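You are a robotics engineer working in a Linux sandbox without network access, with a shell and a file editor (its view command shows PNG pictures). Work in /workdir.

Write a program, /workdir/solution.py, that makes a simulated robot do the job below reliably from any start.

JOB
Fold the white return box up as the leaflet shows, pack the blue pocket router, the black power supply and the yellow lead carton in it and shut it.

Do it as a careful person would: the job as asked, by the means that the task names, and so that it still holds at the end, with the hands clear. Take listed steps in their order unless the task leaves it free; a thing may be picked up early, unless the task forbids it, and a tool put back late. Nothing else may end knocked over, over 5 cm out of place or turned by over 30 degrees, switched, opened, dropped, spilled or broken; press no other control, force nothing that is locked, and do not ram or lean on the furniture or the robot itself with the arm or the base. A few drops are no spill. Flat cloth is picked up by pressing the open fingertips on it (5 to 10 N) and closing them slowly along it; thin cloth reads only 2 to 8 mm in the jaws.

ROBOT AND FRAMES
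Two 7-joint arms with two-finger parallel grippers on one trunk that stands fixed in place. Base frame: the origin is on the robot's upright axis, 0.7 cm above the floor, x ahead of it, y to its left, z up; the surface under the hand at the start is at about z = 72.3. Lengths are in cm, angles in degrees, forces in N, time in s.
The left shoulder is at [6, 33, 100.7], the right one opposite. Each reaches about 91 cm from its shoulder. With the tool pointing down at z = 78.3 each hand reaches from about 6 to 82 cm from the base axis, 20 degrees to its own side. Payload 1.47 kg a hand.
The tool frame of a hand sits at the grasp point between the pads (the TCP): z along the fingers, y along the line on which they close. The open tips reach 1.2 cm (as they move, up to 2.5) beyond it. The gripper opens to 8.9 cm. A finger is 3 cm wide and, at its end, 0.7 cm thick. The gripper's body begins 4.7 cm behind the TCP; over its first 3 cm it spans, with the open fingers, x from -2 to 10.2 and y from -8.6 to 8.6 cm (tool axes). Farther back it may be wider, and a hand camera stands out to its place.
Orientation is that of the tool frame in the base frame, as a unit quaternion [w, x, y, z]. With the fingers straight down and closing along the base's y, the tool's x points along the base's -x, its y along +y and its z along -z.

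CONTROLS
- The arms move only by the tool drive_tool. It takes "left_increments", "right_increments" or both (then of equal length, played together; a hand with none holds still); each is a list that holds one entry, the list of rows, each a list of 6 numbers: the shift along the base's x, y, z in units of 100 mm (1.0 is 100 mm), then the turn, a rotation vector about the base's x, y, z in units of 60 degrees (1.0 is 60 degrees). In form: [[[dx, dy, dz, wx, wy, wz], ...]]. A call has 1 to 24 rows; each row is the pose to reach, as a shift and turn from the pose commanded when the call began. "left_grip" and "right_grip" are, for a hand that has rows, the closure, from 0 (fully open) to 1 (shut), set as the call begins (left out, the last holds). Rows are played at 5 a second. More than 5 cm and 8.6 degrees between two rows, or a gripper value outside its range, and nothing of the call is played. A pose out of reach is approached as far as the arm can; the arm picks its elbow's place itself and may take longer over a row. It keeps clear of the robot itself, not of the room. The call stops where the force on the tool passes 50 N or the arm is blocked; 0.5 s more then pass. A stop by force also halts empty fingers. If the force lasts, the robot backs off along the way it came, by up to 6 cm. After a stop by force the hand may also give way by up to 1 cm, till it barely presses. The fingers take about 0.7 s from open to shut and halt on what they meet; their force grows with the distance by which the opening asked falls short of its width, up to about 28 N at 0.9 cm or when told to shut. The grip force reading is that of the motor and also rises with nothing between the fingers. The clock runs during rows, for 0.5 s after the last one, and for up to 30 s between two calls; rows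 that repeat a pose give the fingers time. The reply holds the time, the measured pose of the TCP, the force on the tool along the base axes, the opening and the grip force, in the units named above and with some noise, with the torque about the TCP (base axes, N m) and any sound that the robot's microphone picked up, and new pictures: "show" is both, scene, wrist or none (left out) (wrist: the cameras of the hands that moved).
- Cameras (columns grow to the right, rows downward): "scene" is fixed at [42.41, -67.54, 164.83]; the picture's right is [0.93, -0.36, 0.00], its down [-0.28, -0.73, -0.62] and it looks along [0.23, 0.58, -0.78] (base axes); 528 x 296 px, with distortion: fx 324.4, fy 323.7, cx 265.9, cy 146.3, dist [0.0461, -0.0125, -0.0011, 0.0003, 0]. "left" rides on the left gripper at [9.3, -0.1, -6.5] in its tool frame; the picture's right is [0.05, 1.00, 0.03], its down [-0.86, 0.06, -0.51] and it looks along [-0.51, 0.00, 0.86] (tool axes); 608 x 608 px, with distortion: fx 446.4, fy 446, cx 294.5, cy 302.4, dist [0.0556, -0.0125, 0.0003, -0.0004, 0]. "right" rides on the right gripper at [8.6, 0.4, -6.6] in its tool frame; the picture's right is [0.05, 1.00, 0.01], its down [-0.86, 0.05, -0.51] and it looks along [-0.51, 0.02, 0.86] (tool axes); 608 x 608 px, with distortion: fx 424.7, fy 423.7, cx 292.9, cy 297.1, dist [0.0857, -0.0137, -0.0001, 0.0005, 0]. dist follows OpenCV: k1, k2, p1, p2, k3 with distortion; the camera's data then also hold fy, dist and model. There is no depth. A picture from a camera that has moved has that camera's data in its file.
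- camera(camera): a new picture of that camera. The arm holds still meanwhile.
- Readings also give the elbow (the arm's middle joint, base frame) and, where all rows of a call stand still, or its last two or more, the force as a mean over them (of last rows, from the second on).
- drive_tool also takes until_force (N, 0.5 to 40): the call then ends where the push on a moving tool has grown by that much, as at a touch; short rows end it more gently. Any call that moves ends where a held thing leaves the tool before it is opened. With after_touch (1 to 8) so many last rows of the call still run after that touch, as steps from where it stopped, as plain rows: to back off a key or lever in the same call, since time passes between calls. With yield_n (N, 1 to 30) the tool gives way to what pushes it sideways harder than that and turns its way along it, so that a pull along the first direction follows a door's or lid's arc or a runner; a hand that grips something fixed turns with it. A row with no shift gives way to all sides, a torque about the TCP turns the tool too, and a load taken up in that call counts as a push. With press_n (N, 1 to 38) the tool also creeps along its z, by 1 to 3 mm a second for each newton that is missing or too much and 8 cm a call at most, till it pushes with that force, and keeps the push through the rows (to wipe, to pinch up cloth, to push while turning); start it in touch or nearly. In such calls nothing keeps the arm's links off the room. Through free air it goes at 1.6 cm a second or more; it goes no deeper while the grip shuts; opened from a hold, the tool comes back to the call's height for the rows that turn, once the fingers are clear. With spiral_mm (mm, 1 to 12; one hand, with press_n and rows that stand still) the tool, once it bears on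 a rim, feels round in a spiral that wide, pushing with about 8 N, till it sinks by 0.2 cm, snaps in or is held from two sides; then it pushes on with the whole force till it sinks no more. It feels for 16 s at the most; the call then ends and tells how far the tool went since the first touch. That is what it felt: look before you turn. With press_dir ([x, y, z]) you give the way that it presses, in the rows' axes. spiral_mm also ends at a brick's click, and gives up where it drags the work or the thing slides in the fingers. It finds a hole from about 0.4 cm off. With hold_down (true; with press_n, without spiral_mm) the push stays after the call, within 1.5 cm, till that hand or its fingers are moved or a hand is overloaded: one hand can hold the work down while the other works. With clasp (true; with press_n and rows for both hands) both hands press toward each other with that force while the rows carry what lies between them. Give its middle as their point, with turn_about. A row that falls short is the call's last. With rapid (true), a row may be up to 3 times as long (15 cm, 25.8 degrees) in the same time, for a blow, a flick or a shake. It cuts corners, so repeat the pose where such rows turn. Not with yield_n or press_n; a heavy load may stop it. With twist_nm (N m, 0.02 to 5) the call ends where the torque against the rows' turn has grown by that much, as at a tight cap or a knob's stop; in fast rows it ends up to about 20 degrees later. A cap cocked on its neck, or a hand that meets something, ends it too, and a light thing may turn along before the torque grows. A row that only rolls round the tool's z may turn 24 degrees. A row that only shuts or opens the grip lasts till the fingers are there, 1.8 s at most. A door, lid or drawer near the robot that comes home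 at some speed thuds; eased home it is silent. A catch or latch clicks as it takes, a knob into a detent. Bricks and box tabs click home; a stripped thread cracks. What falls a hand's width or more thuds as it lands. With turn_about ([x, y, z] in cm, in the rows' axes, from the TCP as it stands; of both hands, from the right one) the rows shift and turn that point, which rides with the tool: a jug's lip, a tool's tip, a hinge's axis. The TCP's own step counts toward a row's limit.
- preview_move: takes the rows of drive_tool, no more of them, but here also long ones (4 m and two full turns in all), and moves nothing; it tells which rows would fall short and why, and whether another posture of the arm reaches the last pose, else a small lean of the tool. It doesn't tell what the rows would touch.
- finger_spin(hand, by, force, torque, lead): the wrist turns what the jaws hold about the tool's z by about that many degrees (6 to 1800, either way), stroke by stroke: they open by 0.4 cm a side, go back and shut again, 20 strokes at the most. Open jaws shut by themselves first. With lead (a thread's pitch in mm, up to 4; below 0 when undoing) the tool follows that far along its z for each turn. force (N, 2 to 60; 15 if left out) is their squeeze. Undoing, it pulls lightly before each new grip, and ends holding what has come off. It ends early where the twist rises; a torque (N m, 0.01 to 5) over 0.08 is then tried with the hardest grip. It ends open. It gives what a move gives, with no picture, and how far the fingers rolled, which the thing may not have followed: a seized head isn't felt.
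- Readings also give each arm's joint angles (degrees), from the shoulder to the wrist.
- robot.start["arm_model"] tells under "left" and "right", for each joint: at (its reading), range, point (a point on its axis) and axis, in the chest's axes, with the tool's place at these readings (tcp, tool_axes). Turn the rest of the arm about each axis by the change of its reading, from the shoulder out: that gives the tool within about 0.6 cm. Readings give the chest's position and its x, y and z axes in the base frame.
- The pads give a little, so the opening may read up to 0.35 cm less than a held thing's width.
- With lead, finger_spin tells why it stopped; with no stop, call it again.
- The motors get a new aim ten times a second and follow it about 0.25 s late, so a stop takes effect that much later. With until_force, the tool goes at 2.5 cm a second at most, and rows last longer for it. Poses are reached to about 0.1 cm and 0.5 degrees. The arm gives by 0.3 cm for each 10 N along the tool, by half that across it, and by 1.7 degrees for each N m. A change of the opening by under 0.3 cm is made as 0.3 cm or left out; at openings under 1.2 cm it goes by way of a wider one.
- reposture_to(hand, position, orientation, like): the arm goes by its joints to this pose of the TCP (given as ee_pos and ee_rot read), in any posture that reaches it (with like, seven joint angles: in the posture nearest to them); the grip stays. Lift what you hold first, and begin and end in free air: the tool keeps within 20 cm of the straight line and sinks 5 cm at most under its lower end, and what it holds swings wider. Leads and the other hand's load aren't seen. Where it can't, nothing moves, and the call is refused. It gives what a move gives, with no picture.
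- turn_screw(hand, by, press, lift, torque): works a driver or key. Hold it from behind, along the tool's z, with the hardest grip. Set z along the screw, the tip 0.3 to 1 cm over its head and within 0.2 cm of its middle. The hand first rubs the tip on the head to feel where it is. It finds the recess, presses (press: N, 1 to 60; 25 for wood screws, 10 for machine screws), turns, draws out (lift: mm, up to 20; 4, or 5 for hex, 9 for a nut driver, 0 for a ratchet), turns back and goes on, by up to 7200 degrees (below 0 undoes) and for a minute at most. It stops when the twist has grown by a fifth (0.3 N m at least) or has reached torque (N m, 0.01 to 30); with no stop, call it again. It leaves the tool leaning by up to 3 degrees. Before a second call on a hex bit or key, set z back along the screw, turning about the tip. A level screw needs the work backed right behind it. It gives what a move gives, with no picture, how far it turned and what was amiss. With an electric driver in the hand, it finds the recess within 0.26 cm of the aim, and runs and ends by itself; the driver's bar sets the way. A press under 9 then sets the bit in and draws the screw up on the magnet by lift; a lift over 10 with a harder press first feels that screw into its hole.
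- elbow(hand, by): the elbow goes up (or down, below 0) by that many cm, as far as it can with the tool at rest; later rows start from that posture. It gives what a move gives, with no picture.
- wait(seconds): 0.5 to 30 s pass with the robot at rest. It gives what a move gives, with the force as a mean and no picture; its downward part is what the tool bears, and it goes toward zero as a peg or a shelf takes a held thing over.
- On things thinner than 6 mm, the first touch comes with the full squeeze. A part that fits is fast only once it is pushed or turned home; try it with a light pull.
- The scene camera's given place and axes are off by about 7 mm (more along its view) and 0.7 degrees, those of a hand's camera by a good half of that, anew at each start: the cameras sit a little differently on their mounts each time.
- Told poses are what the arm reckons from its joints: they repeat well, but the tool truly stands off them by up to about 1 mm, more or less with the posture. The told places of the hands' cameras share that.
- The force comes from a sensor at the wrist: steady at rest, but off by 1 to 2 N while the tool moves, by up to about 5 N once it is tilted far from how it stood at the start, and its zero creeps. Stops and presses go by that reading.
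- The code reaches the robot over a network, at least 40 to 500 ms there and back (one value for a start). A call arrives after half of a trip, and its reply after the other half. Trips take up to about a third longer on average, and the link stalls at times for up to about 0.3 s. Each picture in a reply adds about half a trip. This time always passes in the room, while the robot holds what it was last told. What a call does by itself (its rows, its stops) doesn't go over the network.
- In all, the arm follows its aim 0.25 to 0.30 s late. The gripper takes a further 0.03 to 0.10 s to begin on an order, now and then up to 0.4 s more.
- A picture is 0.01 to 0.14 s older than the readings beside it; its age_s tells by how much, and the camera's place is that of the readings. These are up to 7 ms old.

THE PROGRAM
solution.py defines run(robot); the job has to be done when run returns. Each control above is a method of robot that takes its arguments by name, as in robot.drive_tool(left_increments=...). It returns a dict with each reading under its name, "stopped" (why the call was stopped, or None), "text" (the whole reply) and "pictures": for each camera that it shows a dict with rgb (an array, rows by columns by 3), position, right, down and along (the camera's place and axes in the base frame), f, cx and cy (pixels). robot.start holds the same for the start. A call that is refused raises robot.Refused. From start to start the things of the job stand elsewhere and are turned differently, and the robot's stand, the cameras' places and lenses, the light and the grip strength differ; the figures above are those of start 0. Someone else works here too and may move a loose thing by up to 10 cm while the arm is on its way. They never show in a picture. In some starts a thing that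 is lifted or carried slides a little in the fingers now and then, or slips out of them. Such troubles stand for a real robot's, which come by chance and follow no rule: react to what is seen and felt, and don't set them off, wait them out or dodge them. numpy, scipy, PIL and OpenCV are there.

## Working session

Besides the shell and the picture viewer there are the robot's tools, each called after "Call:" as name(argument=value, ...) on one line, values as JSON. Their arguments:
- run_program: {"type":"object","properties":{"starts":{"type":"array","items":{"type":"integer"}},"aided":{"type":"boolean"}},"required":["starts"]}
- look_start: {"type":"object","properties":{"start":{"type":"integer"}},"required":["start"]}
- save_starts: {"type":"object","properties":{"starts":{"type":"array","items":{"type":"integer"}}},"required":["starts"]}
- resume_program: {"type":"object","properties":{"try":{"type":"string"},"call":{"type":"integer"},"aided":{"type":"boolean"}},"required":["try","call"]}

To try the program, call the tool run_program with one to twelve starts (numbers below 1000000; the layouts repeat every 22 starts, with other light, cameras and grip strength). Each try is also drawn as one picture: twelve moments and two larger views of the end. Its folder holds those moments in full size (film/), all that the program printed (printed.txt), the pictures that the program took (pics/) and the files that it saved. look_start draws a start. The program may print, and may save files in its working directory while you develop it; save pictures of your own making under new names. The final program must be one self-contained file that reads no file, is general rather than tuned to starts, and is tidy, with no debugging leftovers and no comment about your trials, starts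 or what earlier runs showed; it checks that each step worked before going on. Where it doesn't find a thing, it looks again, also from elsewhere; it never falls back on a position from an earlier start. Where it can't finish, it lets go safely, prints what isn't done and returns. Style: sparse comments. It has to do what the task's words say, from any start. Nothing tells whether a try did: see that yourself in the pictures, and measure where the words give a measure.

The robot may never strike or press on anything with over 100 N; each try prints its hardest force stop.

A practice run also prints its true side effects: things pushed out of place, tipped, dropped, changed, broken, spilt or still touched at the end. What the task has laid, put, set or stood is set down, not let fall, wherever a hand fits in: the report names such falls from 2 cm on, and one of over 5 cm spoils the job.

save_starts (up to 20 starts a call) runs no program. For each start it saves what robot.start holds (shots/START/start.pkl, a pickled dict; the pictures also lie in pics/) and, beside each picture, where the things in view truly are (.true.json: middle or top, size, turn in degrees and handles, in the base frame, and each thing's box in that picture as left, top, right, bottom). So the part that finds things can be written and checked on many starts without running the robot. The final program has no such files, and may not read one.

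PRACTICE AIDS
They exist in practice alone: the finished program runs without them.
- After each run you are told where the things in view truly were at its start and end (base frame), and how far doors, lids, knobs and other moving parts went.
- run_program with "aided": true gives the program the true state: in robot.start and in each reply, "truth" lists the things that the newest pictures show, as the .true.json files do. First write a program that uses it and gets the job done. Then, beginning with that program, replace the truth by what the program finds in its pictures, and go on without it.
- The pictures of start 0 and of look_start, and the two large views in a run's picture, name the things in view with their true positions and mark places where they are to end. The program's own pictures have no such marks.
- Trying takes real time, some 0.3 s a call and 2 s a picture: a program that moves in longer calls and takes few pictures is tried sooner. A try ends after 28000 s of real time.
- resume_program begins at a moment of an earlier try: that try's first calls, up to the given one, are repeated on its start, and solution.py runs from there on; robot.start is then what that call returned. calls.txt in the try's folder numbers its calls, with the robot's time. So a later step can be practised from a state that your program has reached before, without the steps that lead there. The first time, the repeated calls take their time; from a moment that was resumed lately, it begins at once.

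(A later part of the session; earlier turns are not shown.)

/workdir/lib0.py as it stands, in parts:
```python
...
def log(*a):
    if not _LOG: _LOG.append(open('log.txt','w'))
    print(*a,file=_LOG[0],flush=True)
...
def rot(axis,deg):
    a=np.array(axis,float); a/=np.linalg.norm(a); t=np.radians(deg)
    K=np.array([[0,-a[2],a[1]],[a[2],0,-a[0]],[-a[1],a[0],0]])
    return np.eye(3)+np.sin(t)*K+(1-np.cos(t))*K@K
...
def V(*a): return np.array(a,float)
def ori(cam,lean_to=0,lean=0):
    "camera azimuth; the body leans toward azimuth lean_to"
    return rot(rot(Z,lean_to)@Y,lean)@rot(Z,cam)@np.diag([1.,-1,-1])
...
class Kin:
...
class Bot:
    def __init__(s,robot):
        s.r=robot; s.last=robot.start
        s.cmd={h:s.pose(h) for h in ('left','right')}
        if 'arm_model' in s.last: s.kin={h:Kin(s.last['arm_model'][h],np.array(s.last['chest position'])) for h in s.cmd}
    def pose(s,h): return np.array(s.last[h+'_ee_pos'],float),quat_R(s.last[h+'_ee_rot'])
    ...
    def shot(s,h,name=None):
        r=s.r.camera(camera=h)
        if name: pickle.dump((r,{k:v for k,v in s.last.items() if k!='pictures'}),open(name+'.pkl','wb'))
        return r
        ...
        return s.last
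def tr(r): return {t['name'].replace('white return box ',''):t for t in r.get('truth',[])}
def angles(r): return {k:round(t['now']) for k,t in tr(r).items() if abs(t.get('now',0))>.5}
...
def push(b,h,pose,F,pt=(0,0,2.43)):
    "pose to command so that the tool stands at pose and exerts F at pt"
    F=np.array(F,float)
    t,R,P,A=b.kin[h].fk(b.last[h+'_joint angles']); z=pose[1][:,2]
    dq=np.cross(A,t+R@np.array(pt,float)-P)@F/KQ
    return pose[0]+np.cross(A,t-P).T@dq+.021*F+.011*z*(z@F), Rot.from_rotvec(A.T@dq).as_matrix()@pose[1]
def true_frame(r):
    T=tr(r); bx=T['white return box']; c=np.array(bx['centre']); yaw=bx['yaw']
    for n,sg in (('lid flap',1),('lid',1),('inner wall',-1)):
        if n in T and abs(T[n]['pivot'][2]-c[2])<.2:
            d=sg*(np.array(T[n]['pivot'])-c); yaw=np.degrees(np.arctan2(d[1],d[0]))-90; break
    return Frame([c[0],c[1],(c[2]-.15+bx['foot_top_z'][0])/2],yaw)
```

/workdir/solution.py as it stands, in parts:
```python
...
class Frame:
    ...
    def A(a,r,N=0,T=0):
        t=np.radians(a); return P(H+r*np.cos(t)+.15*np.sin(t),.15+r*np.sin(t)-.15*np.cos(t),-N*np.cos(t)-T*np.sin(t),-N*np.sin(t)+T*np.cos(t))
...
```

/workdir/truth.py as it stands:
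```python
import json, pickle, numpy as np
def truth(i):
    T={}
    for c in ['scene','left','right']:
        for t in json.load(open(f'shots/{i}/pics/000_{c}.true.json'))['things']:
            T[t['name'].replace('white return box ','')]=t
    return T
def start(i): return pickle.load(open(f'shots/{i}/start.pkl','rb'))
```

```bash
cd /workdir
cat > lib1.py <<'E'
TIP=2.43
def cs(a): return np.cos(np.radians(a)),np.sin(np.radians(a))
class Work:
    "moves in the box frame: u away from the robot, v to the lid"
    def __init__(s,robot,B):
        s.b=Bot(robot); s.r=robot
        if not hasattr(s.b,'kin'): s.b.kin={h:Kin(AM[h],V(0,0,100.7)) for h in AM}
        s.set(B)
    def set(s,B):
        s.o=B.o; s.m=1 if B.R[1,1]>0 else -1
        s.A=B.R@np.diag([s.m,1,1]); s.Bh,s.Fh=('left','right') if s.m>0 else ('right','left')
    def pose(s,h,p,R,pt=(0,0,TIP),F=None):
        M=np.diag([1,s.m,1]); Rw=s.A@R@M; pt=M@V(*pt)
        q=(s.o+s.A@V(*p)-Rw@pt,Rw)
        return q if F is None else push(s.b,h,q,s.A@V(*F),pt)
    def go(s,h,*wps,**k): return s.b.go(**{h:[s.pose(h,*w) for w in wps]},**k)
    def go2(s,fw,bw,**k): return s.b.go(**{s.Fh:[s.pose(s.Fh,*w) for w in fw],s.Bh:[s.pose(s.Bh,*w) for w in bw]},**k)
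    def rep(s,h,p,R): s.b.rep(h,*s.pose(h,p,R))
    def at(s,h,pt=(0,0,TIP)):
        p,R=s.b.pose(h); return s.A.T@(p+R@(V(*pt)*[1,s.m,1])-s.o)
    def Rof(s,h): return s.A.T@s.b.pose(h)[1]@np.diag([1,s.m,1])
    def F(s,h): return s.A.T@s.b.F(h)
    def st(s,h,tag=''): log(tag,s.at(h),s.F(h),s.b.last[h+'_gripper_width'],'t',s.b.last['t'])
    def look(s,tag='',cam='scene'):
        r=s.b.shot(cam); T=tr(r); bx=T.get('white return box')
        log('==',tag,angles(r),bx and (s.A.T@(bx['centre']-s.o),bx['yaw'],bx['tilt'])); return r
    def up(s,h,z=9):
        p=s.at(h); s.go(h,((p[0],p[1],z),s.Rof(h)),step=2.5)
    def hold(s,h,u,v,f=32,lean=25):
        az=90 if h==s.Bh else -90; R=ori(az,az,lean); pt=(1.5,0,TIP)
        s.go(h,((u,v,8),R,pt),((u,v,1.2),R,pt),grip=1)
        s.go(h,((u,v,.3),R,pt),((u,v,.27),R,pt,(0,0,-f)),step=.4,rest=2)
def arc(hinge,d,a,r,R,pt,N=0,T=0):
    c,s=cs(a); d=V(*d); e=c*d+s*Z; n=-s*d+c*Z
    return (V(*hinge)+r*e-.15*n,R,pt,-N*e+T*n)
def lift(w,h,hinge,d,L,R,pt,N=12,Tm=6):
    e=V(*hinge)*[1,1,0]+L*V(*d); d=V(*d)
    w.go(h,(e+.8*d+8*Z,R,pt),(e+.8*d+Z,R,pt),grip=1)
    w.go(h,(e+.6*d,R,pt,-Z),(e,R,pt,-Z),(e,R,pt,-N*d-.5*Z),step=.3,rest=2); w.st(h,'edge')
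    w.go(h,*[arc(hinge,d,a,L,R,pt,N,Tm*min(1,a/18)) for a in (0,2,4,6,10,15,20,25,30)],rest=2); w.st(h,'30')
def fold(w,h,hinge,d,L,R,pt,top,T=3,dwell=0):
    lift(w,h,hinge,d,L,R,pt)
    w.go(h,*[arc(hinge,d,a,L-(a-30)*.005,R,pt,12-(a-30)*.2,4) for a in range(40,91,10)],
         *[arc(hinge,d,a,L-min(.8,.3+(a-90)*.015),R,pt,0,3) for a in range(100,top,10)],arc(hinge,d,top,L-.8,R,pt,0,T),rest=2); w.st(h,'top')
    if dwell: w.r.wait(seconds=dwell)
    w.look('pressed',h)
    w.go(h,*[arc(hinge,d,a,L-.5,R,pt) for a in range(top-15,85,-15)],arc(hinge,d,80,L+.3,R,pt),arc(hinge,d,85,L+4,R,pt))
def ear(w,h,su,sv,top,dwell=0):
    hv=7.85 if sv>0 else -7.7; R=ori(90*sv); r=4.0
    def wp(a,z=.9,gap=0):
        c,s=cs(a); e=V(-su*s,sv*c,0); n=V(su*c,sv*s,0)
        sup=max(1.5*abs(n[1])+.47*abs(n[0]),.85*abs(n[1])+1.25*abs(n[0]))
        return (V(su*10.15,hv,z)+r*e+(sup+.15+gap)*n,R)
    w.go(h,wp(0,8,2),wp(0,.9,2))
    w.go(h,*[wp(a) for a in [*range(0,top,12),top]],step=1.5,rest=2); w.st(h,'ear')
    if dwell: w.r.wait(seconds=dwell)
    w.look('pressed',h)
    w.go(h,*[wp(a) for a in (130,110)],wp(90,3),wp(75,6),wp(75,9))
E
python3 - <<'E'
import sys; sys.path.insert(0,'/workdir')
from truth import *
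open('/workdir/am.py','w').write('AM='+repr(start(7)['arm_model'])+'\n')
E
cat lib0.py am.py lib1.py > solution.py; cat >> solution.py <<'E'
def run(robot):
    w=Work(robot,true_frame(robot.start)); F,B=w.Fh,w.Bh
    w.rep(B,(0,22,22),ori(90,90,25)); w.rep(F,(5,-12,22),ori(-90))
    w.hold(B,0,5.5)
    for s in (1,-1):
        fold(w,F,(s*10.15,-1,.15),(s,0,0),4.7,rot(Y,s)@ori(-90),(0,s*.47,TIP),155,8,10 if s>0 else 0); w.look('side')
    for s in (1,-1):
        ear(w,F,s,-1,155); w.look('ear')
    w.hold(F,0,-5); w.up(B)
    for s in (1,-1):
        ear(w,B,s,1,160,2); w.look('ear')
    w.hold(B,0,5.5,lean=30); w.up(F); w.st(F,'end')
E
```

```text
(no output)
```

Call:
run_program(starts=[7], aided=true)

```text
start 7: the program ran to its end; ended at 123 s after 47 calls; force stops 0; side effects: return box is still touched; picture: runs/014_start7/film.png
truly, at the start (base frame, cm): white return box middle [55.1, -11.3, 72.9], turned 3.0 degrees; blue pocket router middle [51.0, -36.8, 73.8], turned 72.0 degrees; white return box inside top [55.1, -11.1, 73.1], turned 3.0 degrees; black power supply middle [58.2, 32.3, 73.9], turned -36.0 degrees; yellow lead carton middle [66.0, -35.7, 73.9], turned 14.0 degrees; white return box left lid wing middle [42.6, 8.9, 72.9], turned to 0.0 degrees (shut 90.0, open 0.0); white return box lid middle [54.1, 9.2, 72.9], turned to 0.0 degrees (shut 90.0, open 0.0); white return box left back ear middle [42.1, -1.5, 72.9], turned to 0.0 degrees (shut 90.0, open 0.0); white return box back wall middle [54.6, -0.8, 72.9], turned to -0.0 degrees (shut 90.0, open 0.0); white return box lid flap middle [53.6, 18.7, 72.9], turned to 0.0 degrees (shut 90.0, open 0.0); white return box left side middle [42.6, -12.0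, 72.9], turned to 0.0 degrees (shut 90.0, open 0.0); white return box right lid wing middle [65.6, 10.1, 72.9], turned to 0.0 degrees (shut 90.0, open 0.0); white return box right back ear middle [67.1, -0.2, 72.9], turned to 0.0 degrees (shut 90.0, open 0.0); white return box left front ear middle [43.2, -22.7, 72.9], turned to -0.0 degrees (shut 90.0, open 0.0); white return box inner wall middle [55.9, -27.1, 72.9], turned to 0.0 degrees (shut 90.0, open 0.0); white return box wall top middle [55.8, -24.5, 72.9], turned to -0.0 degrees (shut 90.0, open 0.0)
truly, at the end (base frame, cm): white return box middle [55.3, -11.3, 72.9], turned 3.0 degrees; blue pocket router middle [51.0, -36.8, 73.8], turned 72.0 degrees; white return box inside top [55.3, -11.1, 73.1], turned 3.0 degrees; yellow lead carton middle [66.0, -35.7, 73.9], turned 14.0 degrees; white return box back wall middle [54.7, -0.8, 73.0], turned to 0.0 degrees (shut 90.0, open 0.0); white return box front wall middle [55.9, -21.8, 73.0], turned to 0.0 degrees (shut 90.0, open 0.0); white return box left back ear middle [42.4, -1.5, 73.7], turned to -1.4 degrees (shut 90.0, open 0.0); white return box left side middle [43.0, -12.0, 73.8], turned to 20.8 degrees (shut 90.0, open 0.0); white return box right back ear middle [67.1, -0.1, 73.7], turned to -1.3 degrees (shut 90.0, open 0.0); white return box right side middle [67.7, -10.6, 73.7], turned to 19.5 degrees (shut 90.0, open 0.0); white return box wall top middle [56.0, -24.5, 73.0], turned to -0.0 degrees (shut 90.0, open 0.0); white return box lid middle [54.1, 9.2, 73.0], turned to -0.0 degrees (shut 90.0, open 0.0); white return box inner wall middle [56.2, -27.1, 73.0], turned to -0.0 degrees (shut 90.0, open 0.0); white return box left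 front ear middle [43.6, -22.7, 73.8], turned to -0.4 degrees (shut 90.0, open 0.0); white return box right front ear middle [68.3, -21.3, 73.7], turned to -0.6 degrees (shut 90.0, open 0.0); white return box left lid wing middle [42.6, 8.9, 73.0], turned to -0.0 degrees (shut 90.0, open 0.0)
truly, parts that move: white return box left lid wing turns from 90 (shut) to 0 (open) degrees: 0 at the start, 0 to 0 on the way, -0 at the end; white return box lid turns from 90 (shut) to 0 (open) degrees: 0 at the start, -0.1 to 0 on the way, -0 at the end; white return box left back ear turns from 90 (shut) to 0 (open) degrees: 0 at the start, -1.4 to 0 on the way, -1.4 at the end; white return box back wall turns from 90 (shut) to 0 (open) degrees: -0 at the start, -0 to 0.1 on the way, 0 at the end; white return box lid flap turns from 90 (shut) to 0 (open) degrees: 0 at the start, 0 to 0 on the way, 0 at the end; white return box left side turns from 90 (shut) to 0 (open) degrees: 0 at the start, 0 to 33.5 on the way, 20.8 at the end; white return box right lid wing turns from 90 (shut) to 0 (open) degrees: 0 at the start, 0 to 0 on the way, -0 at the end; white return box right back ear turns from 90 (shut) to 0 (open) degrees: 0 at the start, -1.3 to 0 on the way, -1.3 at the end
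```

```bash
cd /workdir; for d in $(ls -d runs/* | tail -1); do cat $d/log.txt; tail -2 $d/calls.txt; done
```

```text
rep left [ 15.42   4.86  -0.03 114.83  29.08  55.68  92.58] 2.1171987173628182e-06 [18.2, 4.9, -2.8, 114.8, 29.2, 55.6, 92.5] [ 0.06 -0.02  0.  ] {'t': 5.6}
rep right [10.32 16.37  0.   95.27 -0.   68.36 97.47] 0.0012601114750044864 [13.4, 16.6, -3.5, 95.1, 1.1, 68.5, 96.7] [-0.   -0.   -0.05] {'t': 11.5}
edge [15.37 -1.07  0.08] [12.92 -0.31  0.58] 0.0 t 23.2
30 [14.63 -1.11  2.4 ] [11.69 -1.52  1.61] 0.0 t 26.3
top [ 6.69 -1.02  1.21] [-0.14  0.1  -0.05] 0.0 t 30.2
== pressed {'right side': 26} (array([-0.1 ,  0.  ,  0.12]), 3.0, 0)
== side {'right side': 26} (array([-0.1 ,  0.  ,  0.12]), 3.0, 0)
edge [-15.29  -1.04   0.02] [-11.86  -0.05   0.3 ] 0.0 t 51.8
30 [-14.41  -1.08   2.57] [-10.79  -2.15   1.25] 0.0 t 54.9
top [-7.08 -1.02  1.69] [ 0.24  0.01 -0.23] 0.0 t 58.7
== pressed {'left side': 31, 'right side': 26} (array([ 0.1 , -0.  ,  0.12]), 3.0, 0)
== side {'left side': 31, 'right side': 26} (array([ 0.1 , -0.  ,  0.12]), 3.0, 0)
ear [ 7.   -4.77  0.97] [ 0.41 -0.04 -0.25] 0.0 t 68.8
== pressed {'right side': 20, 'right front ear': -1, 'left side': 31} (array([ 0.1 , -0.  ,  0.12]), 3.0, 0)
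== ear {'right front ear': -1, 'left side': 31, 'right side': 20} (array([ 0.1 , -0.  ,  0.12]), 3.0, 0)
ear [-6.93 -4.81  0.98] [ 0.19 -0.04 -0.27] 0.0 t 78.7
== pressed {'left side': 22, 'left front ear': -1, 'right side': 20} (array([ 0.2 , -0.01,  0.12]), 3.0, 0)
== ear {'left front ear': -1, 'left side': 22, 'right side': 20} (array([ 0.2 , -0.01,  0.12]), 3.0, 0)
ear [7.21 4.68 0.84] [ 0.06 -0.05 -0.1 ] 0.0 t 96.5
== pressed {'right side': 20, 'right back ear': -1, 'left side': 22, 'left front ear': -1, 'right front ear': -1} (array([ 0.2 , -0.01,  0.12]), 3.0, 0)
== ear {'right back ear': -1, 'left side': 22, 'right side': 20, 'left front ear': -1, 'right front ear': -1} (array([ 0.2 , -0.01,  0.12]), 3.0, 0)
ear [-7.3   4.65  0.89] [ 0.23  0.1  -0.6 ] 0.0 t 109.4
== pressed {'left side': 21, 'left back ear': -1, 'right side': 20, 'right front ear': -1} (array([ 0.2 , -0.01,  0.12]), 3.0, 0)
== ear {'left back ear': -1, 'left side': 21, 'right side': 20, 'right front ear': -1} (array([ 0.2 , -0.01,  0.12]), 3.0, 0)
end [ 0.03 -3.73  9.04] [ 0.5  -0.02 -0.2 ] 0.0 t 123.0
46 121.1 s drive_tool
47 123.0 s drive_tool
```

```bash
cd /workdir; python3 - <<'E'
s=open('lib1.py').read()
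a=s.index("    w.go(h,*[arc(hinge,d,a,L-(a-30)"); b=s.index("    if dwell: w.r.wait(seconds=dwell)")
s=s[:a]+'''    p2=V(*pt)-.6*Z
    w.go(h,arc(hinge,d,25,L+.5,R,pt),arc(hinge,d,9,L+.6,R,p2),rest=1)
    w.go(h,*[arc(hinge,d,a,L,R,p2,7-a*.06,min(4,(a-9)*.2)) for a in [9,14,*range(20,91,10)]],rest=2); w.st(h,'90')
    w.go(h,*[arc(hinge,d,a,L-.75,R,pt,0,3) for a in range(100,top,10)],arc(hinge,d,top,L-.8,R,pt,0,T),rest=2); w.st(h,'top')
'''+s[b:]
open('lib1.py','w').write(s)
t=open('solution.py').read()
open('exp.py','w').write(t[t.index('def run(robot)'):])
E
cat lib0.py am.py lib1.py exp.py > solution.py
```

```text
(no output)
```

Call:
run_program(starts=[7], aided=true)

```text
start 7: the program ran to its end; ended at 131 s after 51 calls; force stops 1, the hardest at 78 N; side effects: return box is still touched; picture: runs/015_start7/film.png
truly, at the start (base frame, cm): white return box middle [55.1, -11.3, 72.9], turned 3.0 degrees; blue pocket router middle [51.0, -36.8, 73.8], turned 72.0 degrees; white return box inside top [55.1, -11.1, 73.1], turned 3.0 degrees; black power supply middle [58.2, 32.3, 73.9], turned -36.0 degrees; yellow lead carton middle [66.0, -35.7, 73.9], turned 14.0 degrees; white return box left lid wing middle [42.6, 8.9, 72.9], turned to 0.0 degrees (shut 90.0, open 0.0); white return box lid middle [54.1, 9.2, 72.9], turned to 0.0 degrees (shut 90.0, open 0.0); white return box left back ear middle [42.1, -1.5, 72.9], turned to 0.0 degrees (shut 90.0, open 0.0); white return box back wall middle [54.6, -0.8, 72.9], turned to -0.0 degrees (shut 90.0, open 0.0); white return box lid flap middle [53.6, 18.7, 72.9], turned to 0.0 degrees (shut 90.0, open 0.0); white return box left side middle [42.6, -12.0, 72.9],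 turned to 0.0 degrees (shut 90.0, open 0.0); white return box right lid wing middle [65.6, 10.1, 72.9], turned to 0.0 degrees (shut 90.0, open 0.0); white return box right back ear middle [67.1, -0.2, 72.9], turned to 0.0 degrees (shut 90.0, open 0.0); white return box left front ear middle [43.2, -22.7, 72.9], turned to -0.0 degrees (shut 90.0, open 0.0); white return box inner wall middle [55.9, -27.1, 72.9], turned to 0.0 degrees (shut 90.0, open 0.0); white return box wall top middle [55.8, -24.5, 72.9], turned to -0.0 degrees (shut 90.0, open 0.0)
truly, at the end (base frame, cm): white return box middle [56.5, -11.8, 72.9], turned 1.0 degrees; blue pocket router middle [51.0, -36.8, 73.8], turned 72.0 degrees; white return box inside top [56.5, -11.7, 73.1], turned 1.0 degrees; black power supply middle [58.2, 32.3, 73.9], turned -36.0 degrees; yellow lead carton middle [66.0, -35.7, 73.9], turned 14.0 degrees; white return box back wall middle [56.3, -1.3, 72.9], turned to 0.0 degrees (shut 90.0, open 0.0); white return box left back ear middle [47.8, -4.5, 76.1], turned to 98.2 degrees (shut 90.0, open 0.0); white return box right back ear middle [64.1, -3.9, 75.5], turned to 89.0 degrees (shut 90.0, open 0.0); white return box left side middle [45.4, -12.0, 75.2], turned to 68.7 degrees (shut 90.0, open 0.0); white return box right side middle [66.8, -11.7, 75.3], turned to 84.9 degrees (shut 90.0, open 0.0); white return box left front ear middle [48.2, -20.1, 76.2], turned to 82.8 degrees (shut 90.0, open 0.0); white return box right front ear middle [64.0, -20.1, 75.6], turned to 80.0 degrees (shut 90.0, open 0.0); white return box front wall middle [56.6, -22.4, 73.0], turned to 0.0 degrees (shut 90.0, open 0.0); white return box lid middle [56.2, 8.7, 72.9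], turned to -0.0 degrees (shut 90.0, open 0.0); white return box wall top middle [56.6, -25.0, 73.0], turned to -0.0 degrees (shut 90.0, open 0.0); white return box inner wall middle [56.6, -27.7, 73.0], turned to -0.0 degrees (shut 90.0, open 0.0)
truly, parts that move: white return box left lid wing turns from 90 (shut) to 0 (open) degrees: 0 at the start, 0 to 0 on the way, 0 at the end; white return box lid turns from 90 (shut) to 0 (open) degrees: 0 at the start, -0.1 to 0 on the way, -0 at the end; white return box left back ear turns from 90 (shut) to 0 (open) degrees: 0 at the start, -28.1 to 170.5 on the way, 98.2 at the end; white return box back wall turns from 90 (shut) to 0 (open) degrees: -0 at the start, -0 to 0.1 on the way, 0 at the end; white return box lid flap turns from 90 (shut) to 0 (open) degrees: 0 at the start, 0 to 0 on the way, 0 at the end; white return box left side turns from 90 (shut) to 0 (open) degrees: 0 at the start, 0 to 147.2 on the way, 68.7 at the end; white return box right lid wing turns from 90 (shut) to 0 (open) degrees: 0 at the start, 0 to 0 on the way, -0 at the end; white return box right back ear turns from 90 (shut) to 0 (open) degrees: 0 at the start, -42.6 to 155.1 on the way, 89 at the end
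```

```bash
cd /workdir; for d in $(ls -d runs/* | tail -1); do cat $d/log.txt; tail -2 $d/calls.txt; done
```

```text
rep left [ 15.42   4.86  -0.03 114.83  29.08  55.68  92.58] 2.1171987173628182e-06 [18.2, 4.8, -2.8, 115.0, 29.3, 55.5, 92.6] [ 0.03 -0.01 -0.02] {'t': 5.6}
rep right [10.32 16.37  0.   95.27 -0.   68.36 97.47] 0.0012601114750044864 [11.4, 16.5, -1.2, 95.2, 0.2, 68.5, 97.1] [-0.02 -0.01 -0.06] {'t': 11.5}
edge [15.36 -1.05  0.08] [12.44 -0.3   0.58] 0.0 t 23.1
30 [14.61 -1.08  2.4 ] [11.49 -1.23  1.45] 0.0 t 26.2
90 [10.69 -0.97  4.3 ] [ 3.49 -0.72  1.42] 0.0 t 31.0
top [ 7.38 -0.97  2.56] [ 3.82 -0.93 13.96] 0.0 t 33.7
== pressed {'right side': 150, 'right front ear': -43, 'right back ear': -43} (array([-0.1 ,  0.  ,  0.12]), 3.0, 0)
== side {'right side': 89, 'right back ear': -20, 'right front ear': -20} (array([-0.1 ,  0.  ,  0.12]), 3.0, 0)
edge [-15.27  -0.99   0.03] [-12.91  -1.07   1.11] 0.0 t 55.3
30 [-14.42  -1.05   2.53] [-11.72  -2.84   1.83] 0.0 t 58.4
90 [-10.53  -0.93   4.34] [-3.17  0.74  0.39] 0.0 t 63.5
top [-6.91 -0.91  2.37] [-7.47 -1.46 15.81] 0.0 t 66.2
== pressed {'left side': 147, 'left front ear': -28, 'left back ear': -28, 'right side': 89, 'right back ear': -20, 'right front ear': -20} (array([0.4 , 0.08, 0.12]), 4.0, 0)
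== side {'left side': 77, 'right side': 89, 'left back ear': -11, 'right back ear': -20, 'left front ear': -11, 'right front ear': -20} (array([0.4 , 0.08, 0.12]), 4.0, 0)
ear [ 7.09 -4.7   0.95] [-0.03 -0.35 -0.24] 0.0 t 76.4
== pressed {'right front ear': 150, 'right side': 85, 'left side': 77, 'left back ear': -11, 'right back ear': -20, 'left front ear': -11} (array([0.3 , 0.08, 0.12]), 4.0, 0)
== ear {'right front ear': 80, 'right side': 84, 'left side': 77, 'left back ear': -11, 'right back ear': -20, 'left front ear': -11} (array([0.3 , 0.08, 0.12]), 4.0, 0)
ear [-6.88 -4.76  1.02] [ 0.67 -0.25 -0.12] 0.0 t 86.2
== pressed {'left front ear': 155, 'left side': 73, 'right side': 84, 'left back ear': -11, 'right back ear': -20, 'right front ear': 80} (array([0.3 , 0.08, 0.12]), 4.0, 0)
== ear {'left front ear': 83, 'right side': 84, 'left side': 68, 'right back ear': -20, 'left back ear': -11, 'right front ear': 80} (array([0.3 , 0.08, 0.12]), 4.0, 0)
ear [7.21 4.59 0.97] [-0.33  0.3  -0.35] 0.0 t 104.7
== pressed {'right back ear': 155, 'right side': 85, 'right front ear': 80, 'left front ear': 83, 'left side': 68, 'left back ear': -11} (array([0.3 , 0.08, 0.12]), 4.0, 0)
== ear {'right front ear': 80, 'left front ear': 83, 'right back ear': 89, 'right side': 85, 'left side': 68, 'left back ear': -11} (array([0.3 , 0.08, 0.12]), 4.0, 0)
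  ! {'stopped': 'stopped in row 8 (left hand): the force on the tool passed its limit at 78 N (the readings are from after the ', 't': '113.1', 'stops so far': '1, the hardest at 78 N'}
  ! {'t': '117.5', 'stops so far': '1, the hardest at 78 N'}
ear [-7.19  4.6   1.08] [ 0.63  0.18 -0.45] 0.0 t 117.5
== pressed {'left back ear': 170, 'left side': 69, 'left front ear': 83, 'right front ear': 80, 'right side': 85} (array([ 1.37, -0.57,  0.12]), 1.0, 0)
  ! {'t': '122.8', 'stops so far': '1, the hardest at 78 N'}
== ear {'left front ear': 83, 'left back ear': 98, 'right front ear': 80, 'left side': 69, 'right side': 85} (array([ 1.37, -0.57,  0.12]), 1.0, 0)
  ! {'t': '125.7', 'stops so far': '1, the hardest at 78 N'}
  ! {'t': '129.2', 'stops so far': '1, the hardest at 78 N'}
  ! {'t': '131.1', 'stops so far': '1, the hardest at 78 N'}
end [ 1.26 -3.58 11.12] [ 0.31  0.18 -0.5 ] 0.0 t 131.1
50 129.2 s drive_tool
51 131.1 s drive_tool
```

```bash
cd /workdir && ls && cat lib0.py lib1.py exp.py
```

```text
am.py
exp.py
fitk.py
lib0.py
lib1.py
pics
runs
shots
solution.py
start0
truth.py
v
vis0.py
import numpy as np, cv2, json, pickle
from scipy.spatial.transform import Rotation as Rot
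np.set_printoptions(precision=2,suppress=True,linewidth=200)
_LOG=[]
def log(*a):
    if not _LOG: _LOG.append(open('log.txt','w'))
    print(*a,file=_LOG[0],flush=True)
def quat_R(q): return Rot.from_quat([q[1],q[2],q[3],q[0]]).as_matrix()
def R_quat(R):
    q=Rot.from_matrix(R).as_quat(); return [float(q[3]),float(q[0]),float(q[1]),float(q[2])]
def rot(axis,deg):
    a=np.array(axis,float); a/=np.linalg.norm(a); t=np.radians(deg)
    K=np.array([[0,-a[2],a[1]],[a[2],0,-a[0]],[-a[1],a[0],0]])
    return np.eye(3)+np.sin(t)*K+(1-np.cos(t))*K@K
X,Y,Z=np.eye(3)
def V(*a): return np.array(a,float)
def ori(cam,lean_to=0,lean=0):
    "camera azimuth; the body leans toward azimuth lean_to"
    return rot(rot(Z,lean_to)@Y,lean)@rot(Z,cam)@np.diag([1.,-1,-1])
def rv(R): return Rot.from_matrix(R).as_rotvec()
class Kin:
    def __init__(s,m,chest):
        s.at=np.array(m['at']); s.lim=np.array(m['range']); s.P=np.array(m['point'])+chest; s.A=np.array(m['axis'])
        s.tcp=np.array(m['tcp'])+chest; s.R=np.array(m['tool_axes']).T
    def fk(s,q):
        R=np.eye(3); t=np.zeros(3); P=[];A=[]
        for i in range(7):
            p=R@s.P[i]+t; a=R@s.A[i]; P.append(p); A.append(a)
            Q=rot(a,q[i]-s.at[i]); R=Q@R; t=Q@(t-p)+p
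        return R@s.tcp+t,R@s.R,np.array(P),np.array(A)
    def ik(s,p,R,q0,it=60,pull=0.3):
        q=np.array(q0,float)
        for k in range(it):
            t,Q,P,A=s.fk(q)
            e=np.r_[(p-t)/30,rv(R@Q.T)]
            J=np.vstack([np.cross(A,t-P).T/30,A.T])
            Ji=J.T@np.linalg.inv(J@J.T+1e-3*np.eye(6))
            g=np.zeros(7); g[2]=-np.radians(q[2])*(pull if k<it-15 else 0)
            d=Ji@e+(np.eye(7)-Ji@J)@g
            d*=min(1,.4/max(1e-9,abs(d).max()))
            q=np.clip(q+np.degrees(d),s.lim[:,0]+2,s.lim[:,1]-2)
            if abs(d).max()<1e-4: break
        return q,np.linalg.norm(e)*30
    def nice(s,p,R):
        az=np.degrees(np.arctan2(*(p-s.P[0])[1::-1]))
        cam=np.degrees(np.arctan2(R[1,0]+R[0,1],R[0,0]-R[1,1]))
        sg=s.A[0][2]
        j7=-sg*((cam-az+180)%360-180)
        return s.ik(p,R,[sg*az,10,0,100,0,70,np.clip(j7,-160,160)])
class Bot:
    def __init__(s,robot):
        s.r=robot; s.last=robot.start
        s.cmd={h:s.pose(h) for h in ('left','right')}
        if 'arm_model' in s.last: s.kin={h:Kin(s.last['arm_model'][h],np.array(s.last['chest position'])) for h in s.cmd}
    def pose(s,h): return np.array(s.last[h+'_ee_pos'],float),quat_R(s.last[h+'_ee_rot'])
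    def F(s,h): return np.array(s.last.get(h+'_mean force',s.last[h+'_contact_force']))
    def rep(s,h,p,R):
        p=np.array(p,float); q,e=s.kin[h].nice(p,R)
        s.last=s.r.reposture_to(hand=h,position=list(map(float,p)),orientation=R_quat(R),like=list(map(float,q))); s.cmd[h]=s.pose(h)
        log('rep',h,q,e,s.last[h+'_joint angles'],s.pose(h)[0]-p,s.extra())
    def extra(s):
        return {k:v for k,v in s.last.items() if v is not None and not k.startswith(('left_','right_','chest','text','truth','pictures','left joints','right joints'))}
    def shot(s,h,name=None):
        r=s.r.camera(camera=h)
        if name: pickle.dump((r,{k:v for k,v in s.last.items() if k!='pictures'}),open(name+'.pkl','wb'))
        return r
    def go(s,step=4.0,astep=7.0,grip=None,rest=0,**kw):
        goals={h:kw.pop(h) for h in ('left','right') if h in kw}
        goals={h:(g if isinstance(g,list) else [g]) for h,g in goals.items()}
        paths={h:[] for h in goals}; cur={h:s.cmd[h] for h in goals}
        for j in range(len(next(iter(goals.values())))):
            n=1
            for h in goals:
                p,R=goals[h][j]; p0,R0=cur[h]
                n=max(n,int(np.ceil(np.linalg.norm(np.array(p)-p0)/step)),int(np.ceil(np.degrees(np.linalg.norm(rv(R@R0.T)))/astep)))
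            for h in goals:
                p,R=goals[h][j]; p0,R0=cur[h]; w=rv(R@R0.T)
                paths[h]+=[(p0+(np.array(p)-p0)*k/n,Rot.from_rotvec(w*k/n).as_matrix()@R0) for k in range(1,n+1)]
                cur[h]=paths[h][-1]
        for h in goals: paths[h]+=[cur[h]]*rest; n=len(paths[h])
        for i in range(0,n,24):
            a=dict(kw)
            for h in paths:
                p0,R0=s.cmd[h]
                a[h+'_increments']=[[[*map(float,(p-p0)/10),*map(float,np.degrees(rv(R@R0.T))/60)] for p,R in paths[h][i:i+24]]]
                if grip is not None: a[h+'_grip']=grip
            s.last=s.r.drive_tool(**a)
            ex=s.extra(); odd=len(ex)>1 or 'press_n' in kw
            for h in paths: s.cmd[h]=paths[h][i:i+24][-1] if not odd else s.pose(h)
            if odd: log('  !',{k:str(v)[:110] for k,v in ex.items() if not k.startswith('stopped ')})
            if s.last['stopped'] or 'out of reach' in s.last['text'] or (odd and 'until_force' in kw): break
        return s.last
def tr(r): return {t['name'].replace('white return box ',''):t for t in r.get('truth',[])}
def angles(r): return {k:round(t['now']) for k,t in tr(r).items() if abs(t.get('now',0))>.5}
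def tipz(w): return np.sqrt(5.5**2-(w/2-.9)**2)-3.0
class Frame:
    def __init__(s,o,yaw): s.o=np.array(o,float); s.R=rot(Z,yaw); s.yaw=yaw
    def __call__(s,p,R,pt=(0,0,2.43)):
        Rw=s.R@R; return s.o+s.R@np.array(p,float)-Rw@np.array(pt,float),Rw
    def inv(s,pose,pt=(0,0,2.43)): return s.R.T@(pose[0]+pose[1]@np.array(pt,float)-s.o)
KQ=np.array([1570,1200,732,740,639,788,1e4])*100
def push(b,h,pose,F,pt=(0,0,2.43)):
    "pose to command so that the tool stands at pose and exerts F at pt"
    F=np.array(F,float)
    t,R,P,A=b.kin[h].fk(b.last[h+'_joint angles']); z=pose[1][:,2]
    dq=np.cross(A,t+R@np.array(pt,float)-P)@F/KQ
    return pose[0]+np.cross(A,t-P).T@dq+.021*F+.011*z*(z@F), Rot.from_rotvec(A.T@dq).as_matrix()@pose[1]
def true_frame(r):
    T=tr(r); bx=T['white return box']; c=np.array(bx['centre']); yaw=bx['yaw']
    for n,sg in (('lid flap',1),('lid',1),('inner wall',-1)):
        if n in T and abs(T[n]['pivot'][2]-c[2])<.2:
            d=sg*(np.array(T[n]['pivot'])-c); yaw=np.degrees(np.arctan2(d[1],d[0]))-90; break
    return Frame([c[0],c[1],(c[2]-.15+bx['foot_top_z'][0])/2],yaw)
TIP=2.43
def cs(a): return np.cos(np.radians(a)),np.sin(np.radians(a))
class Work:
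    "moves in the box frame: u away from the robot, v to the lid"
    def __init__(s,robot,B):
        s.b=Bot(robot); s.r=robot
        if not hasattr(s.b,'kin'): s.b.kin={h:Kin(AM[h],V(0,0,100.7)) for h in AM}
        s.set(B)
    def set(s,B):
        s.o=B.o; s.m=1 if B.R[1,1]>0 else -1
        s.A=B.R@np.diag([s.m,1,1]); s.Bh,s.Fh=('left','right') if s.m>0 else ('right','left')
    def pose(s,h,p,R,pt=(0,0,TIP),F=None):
        M=np.diag([1,s.m,1]); Rw=s.A@R@M; pt=M@V(*pt)
        q=(s.o+s.A@V(*p)-Rw@pt,Rw)
        return q if F is None else push(s.b,h,q,s.A@V(*F),pt)
    def go(s,h,*wps,**k): return s.b.go(**{h:[s.pose(h,*w) for w in wps]},**k)
    def go2(s,fw,bw,**k): return s.b.go(**{s.Fh:[s.pose(s.Fh,*w) for w in fw],s.Bh:[s.pose(s.Bh,*w) for w in bw]},**k)
    def rep(s,h,p,R): s.b.rep(h,*s.pose(h,p,R))
    def at(s,h,pt=(0,0,TIP)):
        p,R=s.b.pose(h); return s.A.T@(p+R@(V(*pt)*[1,s.m,1])-s.o)
    def Rof(s,h): return s.A.T@s.b.pose(h)[1]@np.diag([1,s.m,1])
    def F(s,h): return s.A.T@s.b.F(h)
    def st(s,h,tag=''): log(tag,s.at(h),s.F(h),s.b.last[h+'_gripper_width'],'t',s.b.last['t'])
    def look(s,tag='',cam='scene'):
        r=s.b.shot(cam); T=tr(r); bx=T.get('white return box')
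        log('==',tag,angles(r),bx and (s.A.T@(bx['centre']-s.o),bx['yaw'],bx['tilt'])); return r
    def up(s,h,z=9):
        p=s.at(h); s.go(h,((p[0],p[1],z),s.Rof(h)),step=2.5)
    def hold(s,h,u,v,f=32,lean=25):
        az=90 if h==s.Bh else -90; R=ori(az,az,lean); pt=(1.5,0,TIP)
        s.go(h,((u,v,8),R,pt),((u,v,1.2),R,pt),grip=1)
        s.go(h,((u,v,.3),R,pt),((u,v,.27),R,pt,(0,0,-f)),step=.4,rest=2)
def arc(hinge,d,a,r,R,pt,N=0,T=0):
    c,s=cs(a); d=V(*d); e=c*d+s*Z; n=-s*d+c*Z
    return (V(*hinge)+r*e-.15*n,R,pt,-N*e+T*n)
def lift(w,h,hinge,d,L,R,pt,N=12,Tm=6):
    e=V(*hinge)*[1,1,0]+L*V(*d); d=V(*d)
    w.go(h,(e+.8*d+8*Z,R,pt),(e+.8*d+Z,R,pt),grip=1)
    w.go(h,(e+.6*d,R,pt,-Z),(e,R,pt,-Z),(e,R,pt,-N*d-.5*Z),step=.3,rest=2); w.st(h,'edge')
    w.go(h,*[arc(hinge,d,a,L,R,pt,N,Tm*min(1,a/18)) for a in (0,2,4,6,10,15,20,25,30)],rest=2); w.st(h,'30')
def fold(w,h,hinge,d,L,R,pt,top,T=3,dwell=0):
    lift(w,h,hinge,d,L,R,pt)
    p2=V(*pt)-.6*Z
    w.go(h,arc(hinge,d,25,L+.5,R,pt),arc(hinge,d,9,L+.6,R,p2),rest=1)
    w.go(h,*[arc(hinge,d,a,L,R,p2,7-a*.06,min(4,(a-9)*.2)) for a in [9,14,*range(20,91,10)]],rest=2); w.st(h,'90')
    w.go(h,*[arc(hinge,d,a,L-.75,R,pt,0,3) for a in range(100,top,10)],arc(hinge,d,top,L-.8,R,pt,0,T),rest=2); w.st(h,'top')
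    if dwell: w.r.wait(seconds=dwell)
    w.look('pressed',h)
    w.go(h,*[arc(hinge,d,a,L-.5,R,pt) for a in range(top-15,85,-15)],arc(hinge,d,80,L+.3,R,pt),arc(hinge,d,85,L+4,R,pt))
def ear(w,h,su,sv,top,dwell=0):
    hv=7.85 if sv>0 else -7.7; R=ori(90*sv); r=4.0
    def wp(a,z=.9,gap=0):
        c,s=cs(a); e=V(-su*s,sv*c,0); n=V(su*c,sv*s,0)
        sup=max(1.5*abs(n[1])+.47*abs(n[0]),.85*abs(n[1])+1.25*abs(n[0]))
        return (V(su*10.15,hv,z)+r*e+(sup+.15+gap)*n,R)
    w.go(h,wp(0,8,2),wp(0,.9,2))
    w.go(h,*[wp(a) for a in [*range(0,top,12),top]],step=1.5,rest=2); w.st(h,'ear')
    if dwell: w.r.wait(seconds=dwell)
    w.look('pressed',h)
    w.go(h,*[wp(a) for a in (130,110)],wp(90,3),wp(75,6),wp(75,9))
def run(robot):
    w=Work(robot,true_frame(robot.start)); F,B=w.Fh,w.Bh
    w.rep(B,(0,22,22),ori(90,90,25)); w.rep(F,(5,-12,22),ori(-90))
    w.hold(B,0,5.5)
    for s in (1,-1):
        fold(w,F,(s*10.15,-1,.15),(s,0,0),4.7,rot(Y,s)@ori(-90),(0,s*.47,TIP),155,8,10 if s>0 else 0); w.look('side')
    for s in (1,-1):
        ear(w,F,s,-1,155); w.look('ear')
    w.hold(F,0,-5); w.up(B)
    for s in (1,-1):
        ear(w,B,s,1,160,2); w.look('ear')
    w.hold(B,0,5.5,lean=30); w.up(F); w.st(F,'end')
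```

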